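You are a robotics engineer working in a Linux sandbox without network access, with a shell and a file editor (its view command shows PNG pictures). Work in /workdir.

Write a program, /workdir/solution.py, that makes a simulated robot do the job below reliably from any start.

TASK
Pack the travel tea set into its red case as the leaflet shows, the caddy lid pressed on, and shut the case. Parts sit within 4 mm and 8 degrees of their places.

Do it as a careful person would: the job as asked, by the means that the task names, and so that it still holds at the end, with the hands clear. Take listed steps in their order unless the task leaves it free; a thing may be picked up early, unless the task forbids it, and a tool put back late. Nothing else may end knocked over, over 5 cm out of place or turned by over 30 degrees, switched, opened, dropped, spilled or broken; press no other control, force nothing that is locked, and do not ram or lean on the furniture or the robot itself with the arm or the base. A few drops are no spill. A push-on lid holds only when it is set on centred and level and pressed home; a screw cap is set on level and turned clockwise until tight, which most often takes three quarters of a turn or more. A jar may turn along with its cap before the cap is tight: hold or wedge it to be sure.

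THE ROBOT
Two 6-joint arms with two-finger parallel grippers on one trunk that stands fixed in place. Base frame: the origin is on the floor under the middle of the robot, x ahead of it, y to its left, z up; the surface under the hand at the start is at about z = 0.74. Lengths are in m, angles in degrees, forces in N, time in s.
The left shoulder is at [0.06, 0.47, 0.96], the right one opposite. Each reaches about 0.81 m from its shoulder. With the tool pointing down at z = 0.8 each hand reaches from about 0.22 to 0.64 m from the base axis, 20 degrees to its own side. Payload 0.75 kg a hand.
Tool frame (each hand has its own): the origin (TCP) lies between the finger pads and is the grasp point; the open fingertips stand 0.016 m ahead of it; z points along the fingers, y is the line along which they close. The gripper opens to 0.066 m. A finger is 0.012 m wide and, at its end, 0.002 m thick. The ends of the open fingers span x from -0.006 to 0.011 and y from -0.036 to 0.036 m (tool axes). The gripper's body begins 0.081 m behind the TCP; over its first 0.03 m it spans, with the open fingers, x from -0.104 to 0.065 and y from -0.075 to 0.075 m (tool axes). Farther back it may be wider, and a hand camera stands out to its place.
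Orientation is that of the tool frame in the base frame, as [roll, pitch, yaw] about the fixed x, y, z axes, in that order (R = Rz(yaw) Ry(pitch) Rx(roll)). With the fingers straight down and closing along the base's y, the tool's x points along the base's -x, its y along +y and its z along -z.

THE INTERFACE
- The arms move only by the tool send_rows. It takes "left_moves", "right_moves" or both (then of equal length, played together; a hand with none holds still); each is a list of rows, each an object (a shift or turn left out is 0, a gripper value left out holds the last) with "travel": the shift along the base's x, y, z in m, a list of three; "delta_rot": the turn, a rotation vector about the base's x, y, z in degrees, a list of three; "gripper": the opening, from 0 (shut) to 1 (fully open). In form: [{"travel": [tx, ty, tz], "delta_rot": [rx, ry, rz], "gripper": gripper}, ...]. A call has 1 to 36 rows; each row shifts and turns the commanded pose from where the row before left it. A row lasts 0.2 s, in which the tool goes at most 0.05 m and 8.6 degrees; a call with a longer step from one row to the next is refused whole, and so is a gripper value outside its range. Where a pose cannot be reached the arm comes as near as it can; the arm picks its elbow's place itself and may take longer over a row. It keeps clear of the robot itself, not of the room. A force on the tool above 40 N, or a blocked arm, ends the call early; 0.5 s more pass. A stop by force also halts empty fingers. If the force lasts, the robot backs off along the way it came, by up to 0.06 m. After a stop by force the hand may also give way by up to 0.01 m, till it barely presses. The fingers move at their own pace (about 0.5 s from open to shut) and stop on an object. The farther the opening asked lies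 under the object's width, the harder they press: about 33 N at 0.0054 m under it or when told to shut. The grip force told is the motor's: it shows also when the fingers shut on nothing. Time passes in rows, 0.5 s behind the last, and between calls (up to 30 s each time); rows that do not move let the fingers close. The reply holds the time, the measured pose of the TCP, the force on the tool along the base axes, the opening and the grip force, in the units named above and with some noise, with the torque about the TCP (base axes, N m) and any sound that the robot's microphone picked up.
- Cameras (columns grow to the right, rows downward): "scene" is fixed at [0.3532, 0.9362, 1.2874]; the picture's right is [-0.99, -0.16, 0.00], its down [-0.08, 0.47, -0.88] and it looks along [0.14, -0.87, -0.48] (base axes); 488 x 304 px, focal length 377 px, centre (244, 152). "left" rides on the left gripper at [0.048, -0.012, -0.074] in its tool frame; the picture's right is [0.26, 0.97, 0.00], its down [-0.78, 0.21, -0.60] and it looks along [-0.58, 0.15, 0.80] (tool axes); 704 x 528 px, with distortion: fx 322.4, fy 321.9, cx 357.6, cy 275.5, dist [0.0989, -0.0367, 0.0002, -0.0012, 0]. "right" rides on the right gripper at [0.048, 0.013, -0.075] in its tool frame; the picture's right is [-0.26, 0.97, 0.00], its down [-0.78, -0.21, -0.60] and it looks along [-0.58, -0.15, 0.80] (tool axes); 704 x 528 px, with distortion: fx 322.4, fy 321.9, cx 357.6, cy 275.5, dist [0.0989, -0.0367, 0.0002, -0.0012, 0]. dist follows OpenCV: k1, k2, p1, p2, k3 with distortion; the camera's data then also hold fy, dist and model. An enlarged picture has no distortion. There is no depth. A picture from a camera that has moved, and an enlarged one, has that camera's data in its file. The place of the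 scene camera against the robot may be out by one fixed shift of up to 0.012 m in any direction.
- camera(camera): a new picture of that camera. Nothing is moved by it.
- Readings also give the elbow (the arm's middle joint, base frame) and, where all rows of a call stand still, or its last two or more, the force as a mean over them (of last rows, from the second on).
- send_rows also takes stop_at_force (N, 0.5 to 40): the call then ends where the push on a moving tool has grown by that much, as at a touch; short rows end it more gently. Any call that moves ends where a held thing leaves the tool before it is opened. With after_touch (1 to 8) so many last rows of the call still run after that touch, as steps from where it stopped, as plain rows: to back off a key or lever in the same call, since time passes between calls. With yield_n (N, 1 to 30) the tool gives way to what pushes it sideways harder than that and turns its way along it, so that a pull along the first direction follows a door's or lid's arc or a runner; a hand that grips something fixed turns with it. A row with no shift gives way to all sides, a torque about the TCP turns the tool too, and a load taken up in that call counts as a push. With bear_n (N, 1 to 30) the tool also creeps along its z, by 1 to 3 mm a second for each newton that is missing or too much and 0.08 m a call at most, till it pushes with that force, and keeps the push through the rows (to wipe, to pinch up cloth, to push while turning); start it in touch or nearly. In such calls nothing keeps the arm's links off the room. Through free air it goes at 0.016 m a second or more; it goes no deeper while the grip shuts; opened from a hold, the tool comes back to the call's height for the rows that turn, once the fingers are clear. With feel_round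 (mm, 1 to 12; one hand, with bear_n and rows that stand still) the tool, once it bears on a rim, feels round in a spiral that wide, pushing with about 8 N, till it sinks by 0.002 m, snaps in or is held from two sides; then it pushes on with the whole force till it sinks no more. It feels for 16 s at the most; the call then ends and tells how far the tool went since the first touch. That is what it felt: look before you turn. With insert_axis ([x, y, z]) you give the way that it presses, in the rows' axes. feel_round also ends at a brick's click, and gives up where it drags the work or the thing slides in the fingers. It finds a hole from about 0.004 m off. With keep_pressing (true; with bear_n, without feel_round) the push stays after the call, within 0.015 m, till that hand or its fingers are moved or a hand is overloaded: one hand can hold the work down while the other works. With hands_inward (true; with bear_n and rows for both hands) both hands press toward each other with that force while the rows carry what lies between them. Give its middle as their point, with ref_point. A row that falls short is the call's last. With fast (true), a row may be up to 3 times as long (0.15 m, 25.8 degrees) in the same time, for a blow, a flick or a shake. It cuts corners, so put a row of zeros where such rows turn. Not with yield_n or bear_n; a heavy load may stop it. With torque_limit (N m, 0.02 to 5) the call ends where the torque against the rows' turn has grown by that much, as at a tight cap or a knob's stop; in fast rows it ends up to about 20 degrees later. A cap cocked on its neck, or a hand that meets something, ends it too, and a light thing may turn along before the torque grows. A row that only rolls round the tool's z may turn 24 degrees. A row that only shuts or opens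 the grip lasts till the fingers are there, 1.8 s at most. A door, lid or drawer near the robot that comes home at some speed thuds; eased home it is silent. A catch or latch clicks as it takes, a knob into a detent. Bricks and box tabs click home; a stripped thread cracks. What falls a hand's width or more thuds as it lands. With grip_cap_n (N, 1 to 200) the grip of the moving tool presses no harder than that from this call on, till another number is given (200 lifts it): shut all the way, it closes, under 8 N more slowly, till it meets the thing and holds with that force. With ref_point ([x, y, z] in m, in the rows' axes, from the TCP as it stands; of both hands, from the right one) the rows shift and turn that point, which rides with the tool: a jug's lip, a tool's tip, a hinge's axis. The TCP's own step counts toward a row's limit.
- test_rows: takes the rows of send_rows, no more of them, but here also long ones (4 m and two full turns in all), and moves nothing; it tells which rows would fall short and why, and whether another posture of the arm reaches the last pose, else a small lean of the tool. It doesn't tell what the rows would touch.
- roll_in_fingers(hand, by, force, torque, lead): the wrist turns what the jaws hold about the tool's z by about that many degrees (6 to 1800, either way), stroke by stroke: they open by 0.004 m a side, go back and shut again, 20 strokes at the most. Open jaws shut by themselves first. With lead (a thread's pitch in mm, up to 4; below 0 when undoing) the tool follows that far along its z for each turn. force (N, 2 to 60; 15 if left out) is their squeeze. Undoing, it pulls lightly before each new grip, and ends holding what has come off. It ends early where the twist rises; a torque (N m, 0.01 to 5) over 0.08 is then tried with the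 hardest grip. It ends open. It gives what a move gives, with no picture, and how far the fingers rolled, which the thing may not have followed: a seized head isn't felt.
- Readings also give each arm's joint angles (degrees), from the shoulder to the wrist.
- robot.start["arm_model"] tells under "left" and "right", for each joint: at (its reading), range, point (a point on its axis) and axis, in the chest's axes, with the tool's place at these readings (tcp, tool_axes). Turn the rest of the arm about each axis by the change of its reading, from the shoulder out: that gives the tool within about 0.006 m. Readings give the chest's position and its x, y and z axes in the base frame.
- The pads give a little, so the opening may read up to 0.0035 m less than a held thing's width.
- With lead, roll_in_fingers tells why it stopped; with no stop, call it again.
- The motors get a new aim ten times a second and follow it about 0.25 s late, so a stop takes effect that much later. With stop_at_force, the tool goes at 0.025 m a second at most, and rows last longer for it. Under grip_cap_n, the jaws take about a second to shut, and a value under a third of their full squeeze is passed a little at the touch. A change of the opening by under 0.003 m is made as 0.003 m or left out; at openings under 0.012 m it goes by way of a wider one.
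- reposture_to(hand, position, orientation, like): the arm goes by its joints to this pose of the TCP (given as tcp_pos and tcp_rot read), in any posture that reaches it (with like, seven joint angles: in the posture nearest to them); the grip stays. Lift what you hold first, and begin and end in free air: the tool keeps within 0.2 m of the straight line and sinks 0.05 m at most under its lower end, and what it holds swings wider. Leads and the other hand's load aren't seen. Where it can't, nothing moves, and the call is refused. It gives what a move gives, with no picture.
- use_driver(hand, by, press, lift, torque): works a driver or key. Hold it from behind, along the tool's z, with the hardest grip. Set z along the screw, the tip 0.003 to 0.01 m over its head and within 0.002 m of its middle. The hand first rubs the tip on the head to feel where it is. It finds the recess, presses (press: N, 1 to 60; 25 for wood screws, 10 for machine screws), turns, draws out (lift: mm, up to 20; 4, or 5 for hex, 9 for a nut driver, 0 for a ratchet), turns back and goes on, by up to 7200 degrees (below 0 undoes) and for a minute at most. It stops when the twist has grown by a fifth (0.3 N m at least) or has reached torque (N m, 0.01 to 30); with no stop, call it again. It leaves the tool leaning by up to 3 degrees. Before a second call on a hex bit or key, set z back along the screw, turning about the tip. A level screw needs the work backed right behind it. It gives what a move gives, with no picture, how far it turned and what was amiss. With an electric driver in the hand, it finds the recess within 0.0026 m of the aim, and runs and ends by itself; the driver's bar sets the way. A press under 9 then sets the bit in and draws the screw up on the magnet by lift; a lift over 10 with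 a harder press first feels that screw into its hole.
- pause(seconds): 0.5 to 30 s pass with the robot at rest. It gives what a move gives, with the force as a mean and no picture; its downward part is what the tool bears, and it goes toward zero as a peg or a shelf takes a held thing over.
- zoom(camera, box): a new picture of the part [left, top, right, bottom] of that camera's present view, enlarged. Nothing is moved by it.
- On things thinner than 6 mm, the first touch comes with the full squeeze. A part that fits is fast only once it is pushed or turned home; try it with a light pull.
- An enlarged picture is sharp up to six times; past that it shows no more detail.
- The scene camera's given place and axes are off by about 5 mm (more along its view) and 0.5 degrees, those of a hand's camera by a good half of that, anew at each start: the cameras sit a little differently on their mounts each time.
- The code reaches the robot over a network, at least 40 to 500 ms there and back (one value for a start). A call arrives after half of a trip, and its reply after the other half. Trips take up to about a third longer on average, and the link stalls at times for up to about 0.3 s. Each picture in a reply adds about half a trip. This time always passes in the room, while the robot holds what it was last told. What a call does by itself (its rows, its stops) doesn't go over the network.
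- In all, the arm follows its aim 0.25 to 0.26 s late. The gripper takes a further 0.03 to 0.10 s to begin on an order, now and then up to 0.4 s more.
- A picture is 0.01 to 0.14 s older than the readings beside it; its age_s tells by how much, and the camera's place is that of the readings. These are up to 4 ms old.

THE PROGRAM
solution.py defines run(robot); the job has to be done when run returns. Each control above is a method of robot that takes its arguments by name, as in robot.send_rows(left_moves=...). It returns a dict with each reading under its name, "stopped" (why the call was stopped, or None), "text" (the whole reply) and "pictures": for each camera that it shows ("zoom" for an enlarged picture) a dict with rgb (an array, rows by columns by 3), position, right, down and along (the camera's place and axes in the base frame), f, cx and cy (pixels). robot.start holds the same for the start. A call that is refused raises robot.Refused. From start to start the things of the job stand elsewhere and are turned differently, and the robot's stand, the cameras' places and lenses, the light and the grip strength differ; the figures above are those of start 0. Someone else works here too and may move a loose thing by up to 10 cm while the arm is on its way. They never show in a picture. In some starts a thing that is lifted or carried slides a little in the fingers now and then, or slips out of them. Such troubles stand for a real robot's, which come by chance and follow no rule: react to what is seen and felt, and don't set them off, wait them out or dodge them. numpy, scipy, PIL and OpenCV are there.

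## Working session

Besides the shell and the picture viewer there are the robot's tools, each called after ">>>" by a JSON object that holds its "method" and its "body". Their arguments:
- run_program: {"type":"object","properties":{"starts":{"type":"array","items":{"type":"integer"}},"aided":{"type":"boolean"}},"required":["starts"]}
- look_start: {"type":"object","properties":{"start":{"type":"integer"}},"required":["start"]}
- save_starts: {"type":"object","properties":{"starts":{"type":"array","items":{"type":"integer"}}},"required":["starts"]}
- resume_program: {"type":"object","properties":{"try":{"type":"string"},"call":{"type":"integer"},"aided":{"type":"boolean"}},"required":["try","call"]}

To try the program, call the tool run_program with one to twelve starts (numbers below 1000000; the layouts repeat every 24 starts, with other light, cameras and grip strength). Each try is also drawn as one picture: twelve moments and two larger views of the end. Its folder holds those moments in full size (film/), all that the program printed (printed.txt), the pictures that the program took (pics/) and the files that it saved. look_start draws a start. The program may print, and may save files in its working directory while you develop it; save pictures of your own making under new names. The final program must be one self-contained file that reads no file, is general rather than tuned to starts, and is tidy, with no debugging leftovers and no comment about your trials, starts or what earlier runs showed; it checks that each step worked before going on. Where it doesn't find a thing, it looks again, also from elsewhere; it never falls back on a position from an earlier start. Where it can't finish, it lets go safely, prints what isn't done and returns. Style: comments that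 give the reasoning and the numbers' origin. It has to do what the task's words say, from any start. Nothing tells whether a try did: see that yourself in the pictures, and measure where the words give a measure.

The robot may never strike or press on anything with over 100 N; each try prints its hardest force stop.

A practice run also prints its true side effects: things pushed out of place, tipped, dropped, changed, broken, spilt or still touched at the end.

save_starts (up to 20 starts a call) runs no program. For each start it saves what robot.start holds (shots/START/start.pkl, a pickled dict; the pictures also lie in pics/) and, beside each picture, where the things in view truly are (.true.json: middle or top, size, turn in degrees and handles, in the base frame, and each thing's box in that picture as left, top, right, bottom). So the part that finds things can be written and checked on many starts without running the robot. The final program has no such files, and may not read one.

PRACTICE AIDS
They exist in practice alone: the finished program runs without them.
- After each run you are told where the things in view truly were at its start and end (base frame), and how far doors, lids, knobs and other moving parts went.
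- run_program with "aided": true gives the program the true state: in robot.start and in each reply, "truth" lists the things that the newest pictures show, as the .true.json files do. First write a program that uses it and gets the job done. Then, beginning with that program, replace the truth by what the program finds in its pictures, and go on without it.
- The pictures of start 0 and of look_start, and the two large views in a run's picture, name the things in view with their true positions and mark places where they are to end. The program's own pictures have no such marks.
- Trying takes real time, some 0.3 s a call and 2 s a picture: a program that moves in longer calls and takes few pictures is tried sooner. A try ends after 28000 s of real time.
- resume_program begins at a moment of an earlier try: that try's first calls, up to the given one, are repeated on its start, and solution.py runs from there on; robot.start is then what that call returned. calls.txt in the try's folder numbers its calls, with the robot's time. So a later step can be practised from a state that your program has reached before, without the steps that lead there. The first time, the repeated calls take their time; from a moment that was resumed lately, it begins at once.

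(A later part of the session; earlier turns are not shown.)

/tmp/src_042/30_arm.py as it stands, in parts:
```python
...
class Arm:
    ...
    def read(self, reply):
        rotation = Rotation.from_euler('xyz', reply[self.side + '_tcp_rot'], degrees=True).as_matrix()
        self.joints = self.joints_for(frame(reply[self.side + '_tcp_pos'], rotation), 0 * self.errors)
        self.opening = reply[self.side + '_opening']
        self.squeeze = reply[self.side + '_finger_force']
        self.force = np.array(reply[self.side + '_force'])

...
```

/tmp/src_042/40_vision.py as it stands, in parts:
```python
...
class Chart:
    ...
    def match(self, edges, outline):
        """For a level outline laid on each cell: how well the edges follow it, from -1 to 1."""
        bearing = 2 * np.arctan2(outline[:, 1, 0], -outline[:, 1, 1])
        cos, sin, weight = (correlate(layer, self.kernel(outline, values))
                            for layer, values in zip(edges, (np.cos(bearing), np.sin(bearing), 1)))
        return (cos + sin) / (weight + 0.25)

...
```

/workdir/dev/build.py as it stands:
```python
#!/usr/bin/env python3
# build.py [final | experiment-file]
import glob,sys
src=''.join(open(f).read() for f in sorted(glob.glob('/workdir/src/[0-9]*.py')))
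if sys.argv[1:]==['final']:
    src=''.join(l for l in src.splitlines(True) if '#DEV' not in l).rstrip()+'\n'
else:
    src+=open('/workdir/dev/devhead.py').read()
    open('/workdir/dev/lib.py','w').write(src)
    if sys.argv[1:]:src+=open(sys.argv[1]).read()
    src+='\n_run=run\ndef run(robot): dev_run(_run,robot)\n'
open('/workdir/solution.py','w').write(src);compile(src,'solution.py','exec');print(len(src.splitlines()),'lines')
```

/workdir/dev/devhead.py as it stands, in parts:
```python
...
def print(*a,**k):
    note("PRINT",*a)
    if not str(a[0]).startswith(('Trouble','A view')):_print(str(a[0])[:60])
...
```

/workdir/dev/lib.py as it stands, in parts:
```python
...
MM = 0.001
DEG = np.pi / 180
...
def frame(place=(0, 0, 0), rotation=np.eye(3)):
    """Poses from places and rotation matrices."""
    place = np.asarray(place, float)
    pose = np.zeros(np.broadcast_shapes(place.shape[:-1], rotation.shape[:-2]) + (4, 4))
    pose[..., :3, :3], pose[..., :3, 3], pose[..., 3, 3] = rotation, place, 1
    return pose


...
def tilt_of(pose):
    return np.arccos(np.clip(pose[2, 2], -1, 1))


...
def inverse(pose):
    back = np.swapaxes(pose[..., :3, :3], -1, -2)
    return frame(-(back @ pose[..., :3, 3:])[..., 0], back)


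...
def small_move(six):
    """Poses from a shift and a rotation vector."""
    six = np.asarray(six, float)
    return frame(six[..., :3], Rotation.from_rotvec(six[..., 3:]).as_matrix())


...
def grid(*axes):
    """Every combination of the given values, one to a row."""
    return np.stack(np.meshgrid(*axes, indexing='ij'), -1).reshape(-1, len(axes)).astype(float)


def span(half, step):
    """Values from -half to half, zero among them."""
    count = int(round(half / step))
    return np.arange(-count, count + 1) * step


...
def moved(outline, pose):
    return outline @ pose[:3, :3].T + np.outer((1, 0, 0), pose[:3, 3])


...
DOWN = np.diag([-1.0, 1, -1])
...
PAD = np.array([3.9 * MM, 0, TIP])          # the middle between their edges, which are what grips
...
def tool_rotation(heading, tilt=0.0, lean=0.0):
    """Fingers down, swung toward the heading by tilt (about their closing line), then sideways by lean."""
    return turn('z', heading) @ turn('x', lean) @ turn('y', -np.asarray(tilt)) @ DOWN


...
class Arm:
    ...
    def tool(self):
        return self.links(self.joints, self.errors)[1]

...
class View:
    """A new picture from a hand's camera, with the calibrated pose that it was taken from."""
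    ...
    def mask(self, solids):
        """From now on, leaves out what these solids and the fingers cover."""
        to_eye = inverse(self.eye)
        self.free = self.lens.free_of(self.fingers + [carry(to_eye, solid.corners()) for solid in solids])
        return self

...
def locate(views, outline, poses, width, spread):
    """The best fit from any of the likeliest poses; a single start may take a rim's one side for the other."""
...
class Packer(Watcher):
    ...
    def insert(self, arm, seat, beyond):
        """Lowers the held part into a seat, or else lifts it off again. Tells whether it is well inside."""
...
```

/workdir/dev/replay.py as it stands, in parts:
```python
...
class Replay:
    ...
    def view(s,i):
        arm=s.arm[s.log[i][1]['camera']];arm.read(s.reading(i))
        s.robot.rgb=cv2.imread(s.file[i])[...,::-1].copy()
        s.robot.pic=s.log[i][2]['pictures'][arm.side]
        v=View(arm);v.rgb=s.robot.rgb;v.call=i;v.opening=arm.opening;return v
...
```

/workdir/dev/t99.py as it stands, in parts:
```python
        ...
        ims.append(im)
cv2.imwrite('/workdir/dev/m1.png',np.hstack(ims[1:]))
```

```bash
cd /workdir && sed -n 28,76p src/60_scene.py | grep -v "#DEV"; sed -n 240,325p src/60_scene.py | grep -v "#DEV"; sed -n '/^class Part/,$p' src/20_things.py | grep -v "#DEV"; cat dev/replay.py | head -50; grep -n "#DEV" src/*.py | cut -c1-150
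```

```text
        self.busy = self.arms[0]            # the arm that was last sent somewhere
        self.random = np.random.default_rng(0)

    def solids(self, without=()):
        solids = self.body + self.fixtures + walls_round(self.table)
        if self.case is not None:
            tray, *lid, handle = case_solids(self.case, self.lid_angle)
            for name, pieces in (('tray', [tray]), ('lid', lid), ('handle', [handle])):
                solids += pieces * (name not in without)
        for part in self.parts:
            if part.pose is not None and part not in without:
                solids += part.solids()
            elif part.pose is None and part.lost_at is not None and 'lost' not in without:
                size = 0.1 + part.radius
                solids.append(Solid.between(frame(part.lost_at), (-size, -size, 0), (size, size, part.height), True))
        return solids

    def put_case(self, pose):
        """Notes a new pose of the case; what is packed goes along with it."""
        pose = upright(pose[:3, 3], yaw_of(pose))
        for part in self.parts:
            if part.packed:
                part.pose = pose @ inverse(self.case) @ part.pose
        self.case = pose

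    @contextlib.contextmanager
    def supposing(self, case=None, lid_angle=None, gone=(), more=()):
        """For planning: the scene with the case or its lid elsewhere, some parts gone or more solids."""
        before = self.case, self.lid_angle, self.fixtures, [part.pose for part in self.parts]
        if case is not None:
            self.put_case(case)
        if lid_angle is not None:
            self.lid_angle = lid_angle
        self.fixtures = self.fixtures + list(more)
        for part in gone:
            part.pose = None
        try:
            yield
        finally:
            self.case, self.lid_angle, self.fixtures, poses = before
            for part, pose in zip(self.parts, poses):
                part.pose = pose

    def loose_parts(self):
        return [part for part in self.parts if part.pose is not None and not part.packed
                and all(part is not arm.held for arm in self.arms)]

    # -- paths

        rays = eyes[:, None, :3, 3] - points
        return seen * rays[..., 2] / norm(rays)

    def tour(self, arm, tools):
        """Visits the tool poses, always the nearest next, and yields a view from each."""
        tools = list(tools)
        while tools:
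            ways = [np.abs(arm.joints_for(tool) - arm.joints).max() for tool in tools]
            try:
                self.travel(arm, tools.pop(int(np.argmin(ways))), None if arm.held else FULL_OPEN)
            except Trouble as trouble:
                print('A view is left out:', trouble)
                continue
            view = View(arm)
            yield view.mask(case_solids(self.case, self.lid_angle)[1:] + (arm.held.solids() if arm.held else []))

    def scan(self, arm, points, count, distances, earlier=()):
        """Up to count views that, with the earlier ones, show each point twice or more, steeply."""
        def worth_of(who, poses):
            ranges = norm((poses @ inverse(who.tool) @ who.eye)[:, None, :3, 3] - points)
            return self.sight_of(who, poses, points) ** 2 * np.minimum(1, 0.35 / ranges)

        tools = self.viewpoints(arm, points, distances, 2500) if len(points) else []
        if len(tools) == 0:
            return []
        eyes, worth = (tools @ inverse(arm.tool) @ arm.eye)[:, :3, 3], worth_of(arm, tools)
        # Views that need little twist of the wrist are quicker to reach.
        ease = 1 - 0.12 * np.abs(arm.joints_for(tools)[:, 5] - arm.joints[5])
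        covered, chosen = sum((worth_of(view.arm, view.tool[None])[0] for view in earlier), np.zeros(len(points))), []
        for _ in range(count):
            chosen.append(int(np.argmax(ease * (worth @ np.exp(-2 * covered)))))
            covered += worth[chosen[-1]]
            ease = ease * np.minimum(1, norm(eyes - eyes[chosen[-1]]) / 0.07)   # apart, they give depth
        return list(self.tour(arm, tools[sorted(set(chosen))]))

    # -- finding things

    def look_round(self, earlier):
        """Views of the whole table from both hands, most of all of what the earlier ones missed."""
        points = grid(np.arange(0.22, 0.82, 0.035), span(0.65, 0.035), (TABLE + 0.02,))
        points = points[case_solids(self.case)[0].distance(points) > 0.01]
        return [view for arm in self.arms[::-1]
                for view in self.scan(arm, points[arm.outward * (points[:, 1] - self.case[1, 3]) > -0.03],
                                      7, (0.25, 0.5), earlier)]

    def survey(self):
        """Finds the table's edges, the leaflet and all parts."""
        views = []
        for _ in range(4):
            views += self.look_round(views)
            self.table, leaflet = search_table(views), search_leaflet(views)
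            self.identify(views, Chart((0.18, -0.75), (0.9, 0.7), 1.5 * MM))
            missing = [part.name for part in self.parts if part.pose is None]
            if leaflet is not None:
                self.fixtures = [leaflet_solid(leaflet)] + [LOW_THINGS] * bool(missing)
                if not missing:
                    return
        raise Trouble('not found: ' + ', '.join(missing or ['leaflet']))

    def identify(self, views, chart, floors=(TABLE,)):
        """Gives each part whose place isn't known the likeliest find that nothing else takes up."""
        def is_free(pose):
            taken = case_solids(self.case)[:int(pose[2, 3] < TABLE + 9 * MM)] + [
                solid for part in self.parts if part.pose is not None for solid in part.solids()]
            return all(solid.distance(pose[:3, 3] + 0.01 * UP) > 7 * MM for solid in taken)

        kinds = {part.kind: part for part in self.parts if part.pose is None}
        guesses = [guess for floor in floors for guess in search_parts(views, kinds.values(), chart, floor)
                   if is_free(guess[2])]
        finds = []
        for score, part, pose in sorted(guesses, key=lambda guess: -guess[0]):
            fit = fit_standing(views, part, pose)
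            if len(floors) > 1 and len(finds) < 5 and fit.share < 0.6:
                askew = fit_askew(views[:3], part, part.edges(), fit.pose)
                fit = askew if askew.share > max(1.3 * fit.share, 0.5) else fit
            if fit.share > 0.4:             # the wood's grain alone bears out about a third of any outline
                finds.append((score * fit.share, part.kind, fit.pose))
        for score, kind, pose in sorted(finds, key=lambda find: -find[0]):
            wanted = [part for part in self.parts if part.kind == kind and part.pose is None]
            if wanted and score > 0.1 and is_free(pose):
                wanted[0].seen_at(pose)

    # -- calibration

class Part:
    """A part of the set. Its frame lies in the middle of its foot, turned like the case's once packed.

    Sizes are given in mm. shape lists stacked cylinders as (radius, top), or one bar as (half
    length, half width, top). rings lists circles as (radius, z) or (radius, z, overhang). grip
    is the fingertips' height and the width there. The part goes on the one below, or in the foam,
    with its foot at the height rise; it is then sunk into that by depth, with that much play.
    """

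    def __init__(self, name, shape, rings, grip, depth, play, below=None, rise=None, extra=()):
        self.name, self.kind, self.below = name, name.rstrip(' 1234'), below
        self.stack = below.stack if below else name
        self.shape = np.array(shape) * MM
        self.is_bar = self.shape.shape[1] == 3
        self.radius, self.half_width, self.height = self.shape[:, [0, -2, -1]].max(0)
        self.grip_z, self.width = np.array(grip) * MM
        self.depth, self.play = depth * MM, play * MM
        self.rims = [np.array(ring) * MM for ring in rings if len(ring) == 2]
        self.outline = np.concatenate([circle(ring[0] * MM, ring[1] * MM, (0, 0), *ring[2:]) for ring in rings]
                                      + list(extra))
        self.spout = None                   # its outline, if there is one
        self.walls = []                     # where it is a true cylinder: radius, from z, to z
        self.period = 0.0                   # the least turn that leaves it looking the same
        self.offset = frame((0, 0, rise * MM) if below else (*{**HOLES, **SLOTS}[name][:2], -self.depth))
        self.is_tight = False               # whether it has to be pressed home
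        self.snaps = False                  # whether that can be heard
        self.pose = None                    # None while it isn't known
        self.roll = 0.0                     # how far a bar has rolled from that pose
        self.lost_at = None                 # where it was last, if it has gone from there
        self.failed = []                    # the arms and grips with which it has come to trouble
        self.packed = self.is_home = False
        self.standing, self.toppled = self, None        # the same part upright, and on its side if it can lie so

    def seen_at(self, pose):
        """Notes a pose. Fingers that shut on a rolled bar set it straight, so its roll is kept apart."""
        self.roll = self.is_bar * np.arctan2(pose[2, 1], pose[2, 2])
        middle = self.height / 2 * UP
        self.pose, self.lost_at = pose @ frame(middle, turn('x', -self.roll)) @ frame(-middle), None

    def solids(self, pose=None):
        pose = self.pose if pose is None else pose
        feet = np.r_[0, self.shape[:-1, -1]]
        solids = [Solid.between(pose, (-size[0], -size[-2], foot), (size[0], size[-2], size[-1]), not self.is_bar)
                  for size, foot in zip(self.shape, feet)]
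        if self.spout is not None:
            solids.append(Solid.between(pose, self.spout[:, 0].min(0), self.spout[:, 0].max(0)))
        return solids

    def edges(self, sunk=False):
        """Its outline with the spout; sunk leaves out what its seat covers."""
        outline = self.outline if self.spout is None else np.r_[self.outline, self.spout]
        return outline[outline[:, 0, 2] >= sunk * self.depth]

    def flanks(self, eye):
        """The sides of its walls, from a place in its frame. Seen side on, little else tells how far off it is."""
        bearing, far = np.arctan2(eye[1], eye[0]), norm(eye[:2])
        return [moved(line((radius, 0, low), (radius, 0, high), 2 * MM, (0, -side, 0)),
                      upright((0, 0, 0), bearing + side * np.arccos(radius / far)))
                for radius, low, high in self.walls if far > 2 * radius for side in (-1, 1)]

    def corners(self, pose):
        return np.concatenate([solid.corners() for solid in self.solids(pose)])

    def seat(self, case):
        """Where it belongs: on the part below as that was last seen, else as the leaflet has it."""
        if self.below is None:
            return case @ self.offset
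        return (self.below.pose if self.below.packed else self.below.seat(case)) @ self.offset


class Toppled(Part):
    """A round part on its side, its top toward +x. It rests on the edge of its foot, and its axis slopes up."""

    def __init__(self, part, foot_radius, slope):
        vars(self).update(vars(part))
        # The standing part's frame in this one. A spout rolls to the underside.
        self.rest = (frame((-part.height / 2, 0, 0), turn('y', np.pi / 2 - slope))
                     @ upright((-foot_radius, 0, 0), np.pi / 2))
        ends = [circle(*part.rims[0], overhang=0), circle(foot_radius, 0) * [[1], [1], [-1]]]
        ends += [circle(foot_radius, 0, overhang=slope)] * int(part.outline[:, 0, 2].min() > 2 * MM)
        self.outline = moved(np.concatenate([part.outline] + ends), self.rest)
        self.radius = self.half_width = np.hypot(part.radius, part.height / 2)
        self.height = self.outline[:, 0, 2].max()
        self.shape = np.array([(self.radius, self.height)])
        self.grip_x, _, self.grip_z = carry(self.rest, part.grip_z * UP[None])[0] - MM * UP
        self.spout, self.walls, self.period, self.is_tight = None, [], 2 * np.pi, False


def spout_outline(reach, z, slope, length, end_radius, root_radius):
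    """A spout toward -y: its end face and its sides, which stand out from the pot only from above or behind."""
    end = frame((0, -reach * MM, z * MM), turn('x', (90 - slope) * DEG))
    sides = [line(*carry(end, np.array([(side * end_radius, 0, 0), (side * root_radius, 0, -length)]) * MM),
                  1.5 * MM, end[:3, 1]) for side in (-1, 1)]
    return np.concatenate([moved(circle(end_radius * MM, 0, count=24), end)] + sides)


def edge(start, end, facing=UP, step=4):
    return line(np.array(start) * MM, np.array(end) * MM, step * MM, facing)


def tongs_outline():
    """Two arms, 3 mm thick and 16 mm tall, joined by a block at the -x end. Its edges are rounded off."""
    end, outer, inner, top, foot = 69.8, 7.85, 5.15, 15.4, 0.6
    edges = [edge((x, -inner, top), (x, inner, top), step=1) for x in (-end, -50)]
    edges.append(edge((-end, -inner, foot), (-end, inner, foot), (-1, 0, -0.05), 1))
    for side in (-1, 1):
        outward = (0, side, -0.1)
        edges += [edge((-end, side * outer, top), (end, side * outer, top)),
                  edge((-50, side * inner, top), (end, side * inner, top)),
                  edge((-end, side * outer, foot), (end, side * outer, foot), outward),
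                  edge((end, side * 6, top), (end, side * 7, top), step=0.2)]
        edges += [edge((x, side * outer, 2), (x, side * outer, 14), outward, 2) for x in (-end, end)]
    return edges


def scoop_outline():
    """Half a pipe with a 3 mm wall, open upward."""
    edges = [edge((-42.5, y, 16), (42.5, y, 16)) for y in (-14, -11, 11, 14)]
    for end in (-1, 1):
        face = frame(np.array([end * 42.5, 0, 14]) * MM, turn('y', end * np.pi / 2))
        inner, outer = (moved(circle(radius * MM, 0, count=28), face) for radius in (11, 14))
        inner[:, 2] = UP
        edges += [ring[ring[:, 0, 2] < 15 * MM] for ring in (inner, outer)]
    return edges


def tea_set():
    """The parts, in the leaflet's order."""
    tongs = Part('tongs', [(70, 8, 16)], [], (8, 16), 7, 1.0, extra=tongs_outline())
    scoop = Part('scoop', [(42.5, 14, 16)], [], (8, 28), 7, 1.0, extra=scoop_outline())
    teapot = Part('teapot', [(27, 16), (30, 57)], [(27.2, 57.2), (23.6, 57.2), (25.3, 0, 0.25)], (35, 60), 16, 3)
    basket = Part('basket', [(22, 35), (27, 45)], [(27, 45), (20.5, 45), (27, 35.7, 0), (19.8, 1.3, 0.25)],
                  (38, 54), 35, 3, teapot, 22)
    pot_lid = Part('teapot lid', [(26, 10), (8.5, 23.5)], [(26, 10), (8.5, 23.1), (25.9, 7.3, 0), (18.4, 0.4, 1.1)],
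                   (14, 17), 7, 1.4, basket, 38)
    jug = Part('jug', [(28, 66)], [(28, 66), (25, 66), (28.1, 46, 0), (28.1, 40, 0), (25, 0, 0.1)], (50, 56), 16, 2)
    strainer = Part('strainer', [(22, 14), (29, 24)], [(29, 24), (26, 24), (29, 14, 0)], (16, 58), 14, 5, jug, 52)
    caddy = Part('caddy', [(25, 48), (21.5, 60)],
                 [(21.6, 59.9), (19.6, 60), (25, 47.6, 0), (25.3, 43.1, 0), (25.3, 39.9, 0), (25, 0, 0)],
                 (35, 50), 16, 0.7)
    stopper = Part('stopper', [(21.5, 9), (7, 21)], [(21.5, 9), (6, 21), (7, 9, 0), (21.2, 6.7, 0), (18.5, 0.6, 0.5)],
                   (13, 14), 7, 0.6, caddy, 53)
    caddy_lid = Part('caddy lid', [(25, 32)], [(25.2, 30.7), (16, 32), (13, 32), (25.2, 0, 0)],
                     (20, 50), 12, 0.4, caddy, 48)
    cups = [Part(f'cup {k}', [(22, 14), (25, 36)], [(25, 36), (22.5, 36)], (24, 48), 16, 5)
            for k in (1, 2, 3, 4)]
    teapot.spout = spout_outline(39.3, 56.3, 66, 12, 3.9, 5)
    jug.spout = spout_outline(34.1, 63.9, 55, 7, 4.4, 5.6)
    caddy.walls = np.array([(25.1, 1, 39), (22.4, 50, 59)]) * MM
    tongs.period = teapot.period = jug.period = 2 * np.pi
    scoop.period = np.pi
    stopper.is_tight = caddy_lid.is_tight = caddy_lid.snaps = True
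    for part, foot_radius, slope in [(teapot, 25.3, 10), (basket, 19.8, 12), (jug, 25, 5), (caddy, 25, 0),
                                     (caddy_lid, 25.2, 0)] + [(cup, 19, 12) for cup in cups]:
        part.toppled = Toppled(part, foot_radius * MM, slope * DEG)
    return [tongs, scoop, teapot, basket, pot_lid, jug, strainer, caddy, stopper, caddy_lid, *cups]


# offline replay of a run's pictures as View objects
import glob,pickle,cv2,numpy as np,re
import lib
from lib import *
class Fake:
    Refused=Exception
    def __init__(s,start): s.start=start;s.rgb=None
    def camera(s,camera): return {'pictures':{camera:dict(s.pic,rgb=s.rgb)}}
class Replay:
    def __init__(s,folder):
        s.folder=folder=folder if '/' in folder else '/workdir/runs/'+folder
        s.start,s.log,s.keep=pickle.load(open(folder+'/log.pkl','rb'))
        for c,p in s.start['pictures'].items(): p['rgb']=cv2.imread(f'{folder}/pics/000_{c}.png')[...,::-1].copy()
        s.robot=Fake(s.start);s.scene=Scene(s.robot)
        s.arm={a.side:a for a in s.scene.arms}
        files=sorted((f for f in glob.glob(folder+'/pics/*.png') if '/000_' not in f),key=lambda f:int(re.findall(r'/(\d+)_\w+\.png',f)[0]))
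        calls=[i for i,(n,k,o) in enumerate(s.log) if n in('camera','zoom')]
        s.file=dict(zip(calls,files));s.calls=calls
        if s.keep and 'errors' in s.keep:
            for a,e in zip(s.scene.arms,s.keep['errors']):a.errors=np.r_[e,np.zeros(len(a.errors)-len(e))]
            s.scene.case=s.keep['case']
    def reading(s,i):
        for j in range(i,-1,-1):
            if 'left_tcp_pos' in s.log[j][2]:return s.log[j][2]
        return s.start
    def view(s,i):
        arm=s.arm[s.log[i][1]['camera']];arm.read(s.reading(i))
        s.robot.rgb=cv2.imread(s.file[i])[...,::-1].copy()
        s.robot.pic=s.log[i][2]['pictures'][arm.side]
        v=View(arm);v.rgb=s.robot.rgb;v.call=i;v.opening=arm.opening;return v
    def truth(s,lo=0,hi=None):
        out=[]
        for n,k,o in s.log[lo:hi]:
            for t in o.get('truth',[]):
                if not any(u['name']==t['name'] and np.allclose(u['centre'],t['centre'],atol=.004) for u in out):out.append(t)
        return out
def bright(v,g=.6): return (255*(v.rgb[...,::-1]/255)**g).astype(np.uint8).copy()
NAMES={'tongs':'bamboo tongs','scoop':'bamboo scoop','teapot':'clay teapot','basket':'infuser basket','teapot lid':'teapot lid','jug':'porcelain jug','strainer':'brass strainer','caddy':'small tea caddy','stopper':'caddy stopper','caddy lid':'caddy lid','cup':'small tea cup'}
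KIND={v:k for k,v in NAMES.items()}
def true_poses(T):
    return [(KIND[t['name']],upright((*t['centre'][:2],t['foot_top_z'][0]),t['yaw']*DEG)@frame((0,{'clay teapot':.007,'porcelain jug':.005}.get(t['name'],0),0))) for t in T if t['name'] in KIND]
src/30_arm.py:233:        if _ > 1: note('settle', _, (self.place_of(PAD) - carry(tool, PAD[None])[0]) / MM)  #DEV
src/30_arm.py:251:            TRACE.append(off)  #DEV
src/30_arm.py:260:        trace()  #DEV
src/50_finding.py:36:    note('leaflet', scores.max() / 5, fit.hits, fit.share, fit.pose[:3, 3] / MM, yaw_of(fit.pose) / DEG)  #DEV
src/60_scene.py:154:                    note('explored', k, len(stations))  #DEV
src/60_scene.py:180:            note('low way', len(stations), lack(stations) / MM)  #DEV
src/60_scene.py:317:            note('find', part.kind, score, fit.share, fit.pose[:3, 3] / MM, tilt_of(fit.pose) / DEG)  #DEV
src/60_scene.py:322:                note('taken', kind, score)  #DEV
src/60_scene.py:429:        if len(sightings) % 11 == 0: note('adjust', len(sightings), rms=np.sqrt(np.mean(result.fun ** 2)), case=result.x[-3:] / [M
src/70_planning.py:197:        self.noted = dict(cost=cost, direct=direct.min(), grip=Rotation.from_matrix(grips[k][:3, :3] @ DOWN).as_euler('ZYX', de
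src/70_planning.py:331:                    note('case to', goal[:2, 3], yaw_of(goal) / DEG, swing / DEG, *[part.name for part in parts])  #DEV
src/70_planning.py:362:        note('stroke', arm.side, carry(grip, PAD[None])[0] / MM, tilt_of(grip @ frame((0, 0, 0), DOWN)) / DEG, steps, 'of', len
src/80_watching.py:28:        shown('case', view, FOAM_OUTLINE, fit, as_six(inverse(self.case) @ fit.pose))  #DEV
src/80_watching.py:52:                shown('case', view, FOAM_OUTLINE, fit, as_six(inverse(self.case) @ fit.pose))  #DEV
src/80_watching.py:66:        note('lid at', self.lid_angle / DEG)  #DEV
src/80_watching.py:106:        shown('held', view, outline, fit, as_six(inverse(pad) @ fit.pose))  #DEV
src/80_watching.py:120:        shown(part.name, views[0], outline, fit, as_six(inverse(part.seat(self.case)) @ fit.pose))  #DEV
src/80_watching.py:130:                shown(part.name, views[0], outline, askew, as_six(inverse(part.seat(self.case)) @ askew.pose))  #DEV
src/80_watching.py:141:            shown(part.name, views[0], part.edges(), fit, as_six(inverse(part.pose) @ fit.pose))  #DEV
src/80_watching.py:144:            note('hue', off_colour(views, part, fit.pose))  #DEV
src/80_watching.py:154:        note('above', part.name, self.misfit(part), wrap(yaw_of(part.pose) - yaw_of(self.case)) / DEG, yaw_of(part.pose) / DEG,
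src/80_watching.py:169:        if fit: note('toppled', part.name, fit.hits, fit.share, fit.pose[:3, 3] / MM, yaw_of(fit.pose) / DEG)  #DEV
src/90_packing.py:33:        note('opening', arm.opening / MM, 'width', part.width / MM)  #DEV
src/90_packing.py:67:        note('aside', ((arm.tool @ arm.hold)[:3, 3] - pose[:3, 3]) / MM)  #DEV
src/90_packing.py:139:            note('  leeway', arm.leeway(tools).min() / DEG)  #DEV
src/90_packing.py:192:            note('  push', push, arm.force, (arm.place_of(tip) - place) / MM)  #DEV
src/90_packing.py:214:        note('pressed', proud / MM, self.misfit(part))  #DEV
src/90_packing.py:217:        note('plan', part.name, arm.side, **self.noted)  #DEV
src/90_packing.py:295:            note('inspected', part.name, self.misfit(part), part.packed)  #DEV
src/90_packing.py:320:        note('pinch', arm.opening / MM, width / MM)  #DEV
src/90_packing.py:327:                note('  slid', as_six(inverse(case) @ arm.tool @ hold) / ([MM] * 3 + [DEG] * 3), arm.force, arm.opening / MM)  #
src/90_packing.py:359:        note('lid', arm.side, cost, rows[::4].ravel() / DEG)  #DEV
src/90_packing.py:370:            note('  lid', angle / DEG, (arm.place_of(PAD) - carry(tool, PAD[None])[0]) / MM, arm.force, arm.opening / MM)  #DEV
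src/90_packing.py:381:        note('shut', self.heard_catch(), height / MM)  #DEV
src/90_packing.py:428:                mark(' '.join([step.__name__] + [thing.name for thing in things]) + "'" * attempt)  #DEV
```

```bash
cd /workdir && python3 dev/build.py && cat dev/n.sh && sed -n '/def shown/,/^def /p' dev/devhead.py | head -30; grep -h "held" runs/037_start6[1-4]/notes.txt | head -8
```

```text
2645 lines
#!/bin/bash
# n.sh RUN a b [pattern] : notes between calls a and b
awk -v a=$2 -v b=$3 '{k=substr($1,2)+0; if(k>=a&&k<=b)print}' /workdir/runs/$1/notes.txt | grep -E "${4:-.}" | grep -v "find \|  slid" | sed 's/  */ /g' | cut -c1-${5:-150}
def shown(label,view,outline,fit,six):
    KEEP['fits'].append((view.call,label,outline[:,0].astype('f4')[view.trace(outline,fit.pose)[2]],fit.pose,fit.hits,fit.share))
    note('  see',label,f'{fit.hits}/{fit.seen}',np.round(six/([MM]*3+[DEG]*3),1))
def resumed(cls,robot,folder,label):
[89]   see held 102/105 [-0.2,-0.1,-0.4,0.1,0.1,-0.] 
[91]   see held 100/104 [-0.,0.,0.1,-0.1,-0.1,0.] 
[118]   see held 69/75 [-0.9,-0.1,-0.1,0.,-0.3,-0.] 
[121]   see held 75/75 [-0.1,0.1,0.2,-0.1,-0.1,0.] 
[175]   see held 124/146 [0.1,0.4,2.5,-0.6,-2.4,-0.3] 
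[178]   see held 118/146 [-0.3,0.3,1.,-0.8,1.7,-0.1] 
[216]   see held 91/109 [0.7,0.1,-0.2,0.2,0.4,0.2] 
[220]   see held 92/109 [0.1,0.2,-0.5,-0.6,0.4,0.2] 
```

>>> {"method": "run_program", "body": {"starts": [115], "aided": true}}

```text
start 115: the program ran to its end; ended at 1421 s after 855 calls; force stops 1, the hardest at 40 N; side effects: none; picture: runs/043_start115/film.png
truly, at the start (base frame, m): tea case middle [0.46, -0.11, 0.756], turned -90.0 degrees; clay teapot middle [0.541, -0.466, 0.769], turned -40.0 degrees; infuser basket middle [0.557, 0.33, 0.762], turned -136.0 degrees; teapot lid middle [0.745, -0.326, 0.752], turned 65.0 degrees; porcelain jug middle [0.392, 0.206, 0.774], turned 117.0 degrees; brass strainer middle [0.621, -0.574, 0.752], turned -24.0 degrees; small tea caddy middle [0.426, 0.119, 0.77], turned -168.0 degrees; caddy stopper middle [0.375, 0.349, 0.75], turned -157.0 degrees; small tea cup middle [0.506, 0.112, 0.758], turned 46.0 degrees; small tea cup middle [0.494, 0.205, 0.758], turned -69.0 degrees; small tea cup middle [0.491, -0.366, 0.758], turned -97.0 degrees; small tea cup middle [0.32, -0.337, 0.758], turned 35.0 degrees; bamboo tongs middle [0.608, 0.17, 0.748], turned -86.0 degrees; bamboo scoop middle [0.327, -0.507, 0.748], turned -139.0 degrees; caddy lid middle [0.441, -0.474, 0.756], turned -94.0 degrees; tea case lid middle [0.653, -0.11, 0.874], turned to 102.0 degrees (shut 0.0, open 102.0)
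truly, at the end (base frame, m): tea case middle [0.457, -0.11, 0.756], turned -90.0 degrees; clay teapot middle [0.508, -0.012, 0.783], turned -88.0 degrees; infuser basket middle [0.515, -0.011, 0.798], turned 164.0 degrees; teapot lid middle [0.514, -0.012, 0.826], turned 54.0 degrees; porcelain jug middle [0.51, -0.105, 0.787], turned -87.0 degrees; brass strainer middle [0.515, -0.105, 0.818], turned 31.0 degrees; small tea caddy middle [0.515, -0.193, 0.784], turned -154.0 degrees; small tea cup middle [0.393, -0.073, 0.772], turned 18.0 degrees; small tea cup middle [0.393, 0.0, 0.772], turned -96.0 degrees; small tea cup middle [0.393, -0.217, 0.772], turned -66.0 degrees; bamboo tongs middle [0.454, -0.053, 0.771], turned -90.0 degrees; bamboo scoop middle [0.453, -0.201, 0.771], turned -90.0 degrees; caddy lid middle [0.515, -0.193, 0.818], turned -66.0 degrees; tea case lid middle [0.454, -0.11, 0.829], turned to -0.0 degrees (shut 0.0, open 102.0)
truly, parts that move: tea case lid turns from 0 (shut) to 102 (open) degrees: 102 at the start, -0 to 102 on the way, -0 at the end
The tea set is packed and the case is shut.
```

```bash
cd /workdir && sed -n '/^def resumed/,$p' dev/devhead.py | head -60; sed -n '/^def mark/,/^def /p' dev/devhead.py; grep -n -A14 "plan jug" runs/043_start115/notes.txt | grep -E "plan|held|opening" | cut -c1-170; python3 - <<'EOF'
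import glob,re,numpy as np
n=0
for f in sorted(glob.glob('/workdir/runs/03[0-8]_*/notes.txt')):
    L=open(f).read().splitlines(); part=None
    for i,l in enumerate(L):
        m=re.match(r'\[\d+\] plan (.*?) (left|right)',l)
        if m: part=m.group(1); k=0
        m=re.search(r'see held (\d+)/(\d+) \[(.*)\]',l)
        if m:
            n+=1;k+=1
            v=np.array([float(x) for x in m.group(3).split(',')])
            if k<=2 and (np.abs(v[:3]).max()>5.5 or abs(v[4])>14 or int(m.group(1))<.4*int(m.group(2))):
                print(f.split('/')[-2],part,k,l.split()[0],m.group(1)+'/'+m.group(2),v)
print(n)
EOF
```

```text
def resumed(cls,robot,folder,label):
    st,_,keep=pickle.load(open(f'/workdir/runs/{folder}/log.pkl','rb'))
    for p in st['pictures'].values():p['rgb']=np.zeros((528,704,3))
    now=robot.start;robot.start=robot._r.start=st;sc=cls(robot);restore(sc,keep['snap'][label])
    return sc
TRACE=[]
def trace():
    note('    low',len(TRACE),' '.join('%.1f,%.1f,%.1f'%tuple(-o/MM) for o in TRACE[-7:]));KEEP.setdefault('low',[]).append((len(LOG),np.array(TRACE)));TRACE.clear()
def mark(label): KEEP['snap'][label]=state_of(SC[0]);KEEP.setdefault('marks',{})[label]=len(LOG);note('=====',label,'t',next((o['clock'] for n,k,o in LOG[::-1] if 'clock' in o),0))
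def shown(label,view,outline,fit,six):
170:[323] plan jug left cost=3.57 direct=inf grip=[-82.5,10.,0.] via=[0.33,0.12]
176-[337] opening 54.70 width 56.00 
177-[339]   see held 127/137 [0.1,0.6,-0.3,-0.4,0.2,1.] 
179-[341]   see held 124/137 [-0.,0.,0.1,-0.1,-0.,-0.1] 
184:[354] plan jug right cost=0.62 direct=0.62 grip=[52.5,25.,0.] via=None
190-[369] opening 54.70 width 56.00 
191-[371]   see held 127/142 [0.2,-0.5,0.5,0.1,0.,0.4] 
193-[374]   see held 135/142 [-0.,-0.,0.,0.,-0.1,0.1] 
202:[396] plan jug right cost=0.02 direct=0.02 grip=[135.,10.,0.] via=None
206-[408] opening 55.30 width 56.00 
207-[410]   see held 134/150 [-0.2,-0.7,-0.3,0.3,-0.1,-0.1] 
209-[412]   see held 138/150 [0.,0.,0.,-0.,-0.,-0.1] 
030_start42 caddy 1 [525] 86/131 [ 1.3  0.3 13.4 -0.3 -0.7  0. ]
030_start42 caddy 1 [558] 109/148 [ 8.4  0.  16.  -0.3 -0.1  0.1]
031_start28 jug 2 [484] 81/108 [ 2.2  0.1 -2.  -1.6 30.7  1.1]
033_start51 jug 2 [347] 109/159 [1.7 0.1 6.6 1.3 1.5 2.7]
033_start54 teapot lid 1 [400] 47/55 [ 1.7 -0.1 -5.6  0.2 -0.5  0.2]
1602
```

```bash
cd /workdir && bash dev/n.sh 031_start28 465 500 "plan|held|Trouble|opening" 170; cat dev/lib.py | head -20; cat > dev/t103.py <<'EOF'
import sys,json; sys.path.insert(0,'/workdir/dev')
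from replay import *
R=Replay('043_start115'); sc=R.scene; arm=R.arm['right']
jug=[p for p in sc.parts if p.name=='jug'][0]
v0=R.view(370)
out=[]
for n in (460,462):
    R.robot.rgb=cv2.imread(f'/workdir/runs/042_start115/pics/{n}_right.png')[...,::-1].copy()
    v=View(arm); v.rgb=R.robot.rgb
    best=None
    for tilt in range(-10,70,5):
      for z in (50,55,60,65):
        grip=frame((0,0,z*MM),tool_rotation(np.array([52.5*DEG]),np.array([tilt*DEG]),np.array([0.]))[0])@frame(-PAD)
        pad=v.tool@frame(PAD); in_pad=frame(-PAD)@inverse(grip)
        o=moved(jug.outline,in_pad)
        moves=small_move(grid(span(8,2)*MM,(0,),span(2,2)*MM,(0,),(0,),(0,)))
        f=locate([v.mask([])],o,pad@moves,2,[2*MM]*3+[2*DEG,5*DEG,2*DEG])
        if best is None or f.hits>best[0].hits: best=(f,f.pose@in_pad)
    f,pose=best; g=inverse(pose)@v.tool@frame(PAD)
    print(n,f.hits,f.seen,g[:3,3]/MM,tilt_of(g@frame((0,0,0),DOWN))/DEG)
EOF
python3 dev/t103.py
```

```text
[479] opening 55.20 width 56.00 
[481] see held 73/79 [0.6,0.5,0.1,0.5,0.1,0.5] 
[484] see held 81/108 [2.2,0.1,-2.,-1.6,30.7,1.1] 
"""Packs the travel tea set into its case in the leaflet's order and shuts the case.

The arms' readings are several degrees off, while the seats leave about 1 mm of
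play. So each arm first calibrates itself on the case's foam, whose cut-outs make
a good target. Parts are found by their colour and their rims, and each is seen
again just before it is gripped, in the fingers above its seat, and once released.

Lengths are in m and angles in radians. A pose is a 4 x 4 matrix in the base frame.
"""
import contextlib
import copy
import functools

import cv2
import numpy as np
from scipy.optimize import least_squares
from scipy.sparse.csgraph import dijkstra
from scipy.spatial import cKDTree
from scipy.spatial.transform import Rotation

460
462
```

```bash
cd /workdir && python3 dev/t103.py 2>&1 | tail -5; grep -n "print" dev/devhead.py dev/lib.py | head
```

```text
460
462
dev/devhead.py:10:    if globals().get('ECHO'):_print(s)
dev/devhead.py:11:_print=print
dev/devhead.py:12:def print(*a,**k):
dev/devhead.py:14:    if not str(a[0]).startswith(('Trouble','A view')):_print(str(a[0])[:60])
dev/lib.py:992:            paper += seen * np.tanh(cv2.morphologyEx(white, cv2.MORPH_CLOSE, np.ones((9, 9))))     # over the print
dev/lib.py:1372:                print('A view is left out:', trouble)
dev/lib.py:2543:                print('Trouble:', trouble)
dev/lib.py:2563:                print(f'The {arm.side} hand stays where it is:', trouble)
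dev/lib.py:2570:        print('The tea set is packed and the case is shut.')
dev/lib.py:2573:        print(f'Not done, as {trouble}. The case is not shut. Not packed:', ', '.join(unpacked) or 'nothing')
```

```bash
cd /workdir && sed -i 's/^R=Replay/from builtins import print\nR=Replay/' dev/t103.py && python3 dev/t103.py 2>&1 | tail -5; grep -n "camera" runs/042_start115/calls.txt | sed -n '/^4[0-9][0-9]/p' | cut -d' ' -f1,2 | tr '\n' ';'; ls runs/042_start115/pics/*.png | grep -v /000_ | sed 's/.*\///' | sort -n | grep -n -E "^(457|460|462|470|473|478|513|522)_"; grep camera runs/042_start115/calls.txt | cat -n | awk '$2>395 && $2<480 {printf "%s:%s ", $1,$2}'
```

```text
460 128 137 [-1.23631591  0.15966417 68.26174415] 25.66751919846573
462 45 110 [ 3.87109765  5.46174238 55.79699043] 46.14523365332635
401:401 700.0;404:404 710.2;414:414 722.2;417:417 726.5;419:419 736.8;426:426 764.0;429:429 777.3;434:434 789.6;436:436 793.6;438:438 796.3;440:440 800.1;442:442 826.1;446:446 833.4;448:448 836.6;450:450 839.6;452:452 842.4;454:454 868.2;458:458 875.5;460:460 878.7;462:462 881.7;464:464 884.6;466:466 917.5;475:475 928.2;479:479 935.6;481:481 938.5;483:483 941.5;485:485 945.3;487:487 980.4;491:491 988.0;493:493 991.0;495:495 994.3;497:497 997.5;499:499 1023.7;82:457_right.png
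83:460_right.png
84:462_right.png
85:470_left.png
86:473_right.png
87:478_right.png
101:513_right.png
102:522_right.png
80:401 81:404 82:414 83:417 84:419 85:426 86:429 87:434 88:436 89:438 90:440 91:442 92:446 93:448 94:450 95:452 96:454 97:458 98:460 99:462 100:464 101:466 102:475 103:479 
```

```bash
cd /workdir && cat dev/x14.py | head -30; cat dev/sub.py; sed -n '/def touch_down/,/^$/p' src/30_arm.py; sed -n '/^def restore/,/^def resumed/p' dev/devhead.py; sed -n 417,430p runs/042_start115/calls.txt
```

```text
_pack=Packer.pack;STATE={}
def pack(sc,part):
    if not STATE:
        for k,a in((2,14),(5,-12)):STATE[k]=sc.parts[k].offset;sc.parts[k].offset=STATE[k]@upright((0,0,0),a*DEG)
    _pack(sc,part)
    if part.name=='strainer':
        for k in STATE:sc.parts[k].offset=STATE[k]
Packer.pack=pack
def sub(p,*pairs):
    p='/workdir/src/'+p;s=open(p).read()
    for a,b in zip(pairs[::2],pairs[1::2]):
        assert s.count(a)==1,(p,a,s.count(a)); s=s.replace(a,b)
    open(p,'w').write(s)
def cut(p,a,b,new):
    p='/workdir/src/'+p;s=open(p).read();i=s.index(a);j=s.index(b,i) if b else len(s)
    open(p,'w').write(s[:i]+new+s[j:])
    def touch_down(self, point, goal):
        """Lowers a point of the tool's frame until it bears on something at about the goal."""
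        self.creep(point, goal + 2 * MM * UP, 4 * MM, 16 * MM)
        self.creep(point, goal - 3 * MM * UP, 1.5 * MM, 2 * MM)

def restore(sc,st):
    sc.case,sc.lid_angle=st['case'],st['lid'];sc.table=Solid(**st['table']);sc.fixtures=[Solid(**f) for f in st['fixtures']]
    for p,d in zip(sc.parts,st['parts']):p.pose,p.packed=d['pose'],d['packed']
    for a,d in zip(sc.arms,st['arms']):vars(a).update(d);a.held=None if d['held'] is None else sc.parts[d['held']]
_si=Scene.__init__
def _sinit(s,robot): _si(s,robot);SC[:]=[s]
Scene.__init__=_sinit
_vi=View.__init__
def _vinit(s,arm):
    _vi(s,arm);s.call=len(LOG)-1
    if LOG:KEEP['snap'][s.call]=state_of(SC[0])
View.__init__=_vinit
def mark(label): KEEP['snap'][label]=state_of(SC[0]);KEEP.setdefault('marks',{})[label]=len(LOG);note('=====',label,'t',next((o['clock'] for n,k,o in LOG[::-1] if 'clock' in o),0))
def shown(label,view,outline,fit,six):
    KEEP['fits'].append((view.call,label,outline[:,0].astype('f4')[view.trace(outline,fit.pose)[2]],fit.pose,fit.hits,fit.share))
    note('  see',label,f'{fit.hits}/{fit.seen}',np.round(six/([MM]*3+[DEG]*3),1))
def resumed(cls,robot,folder,label):
417 726.5 s camera
418 736.5 s send_rows
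419 736.8 s camera
420 738.9 s send_rows
421 741.3 s send_rows
422 745.6 s send_rows
423 755.6 s send_rows
424 758.9 s send_rows
425 763.6 s send_rows
426 764.0 s camera
427 775.4 s send_rows
428 776.9 s send_rows
429 777.3 s camera
430 778.5 s send_rows
```

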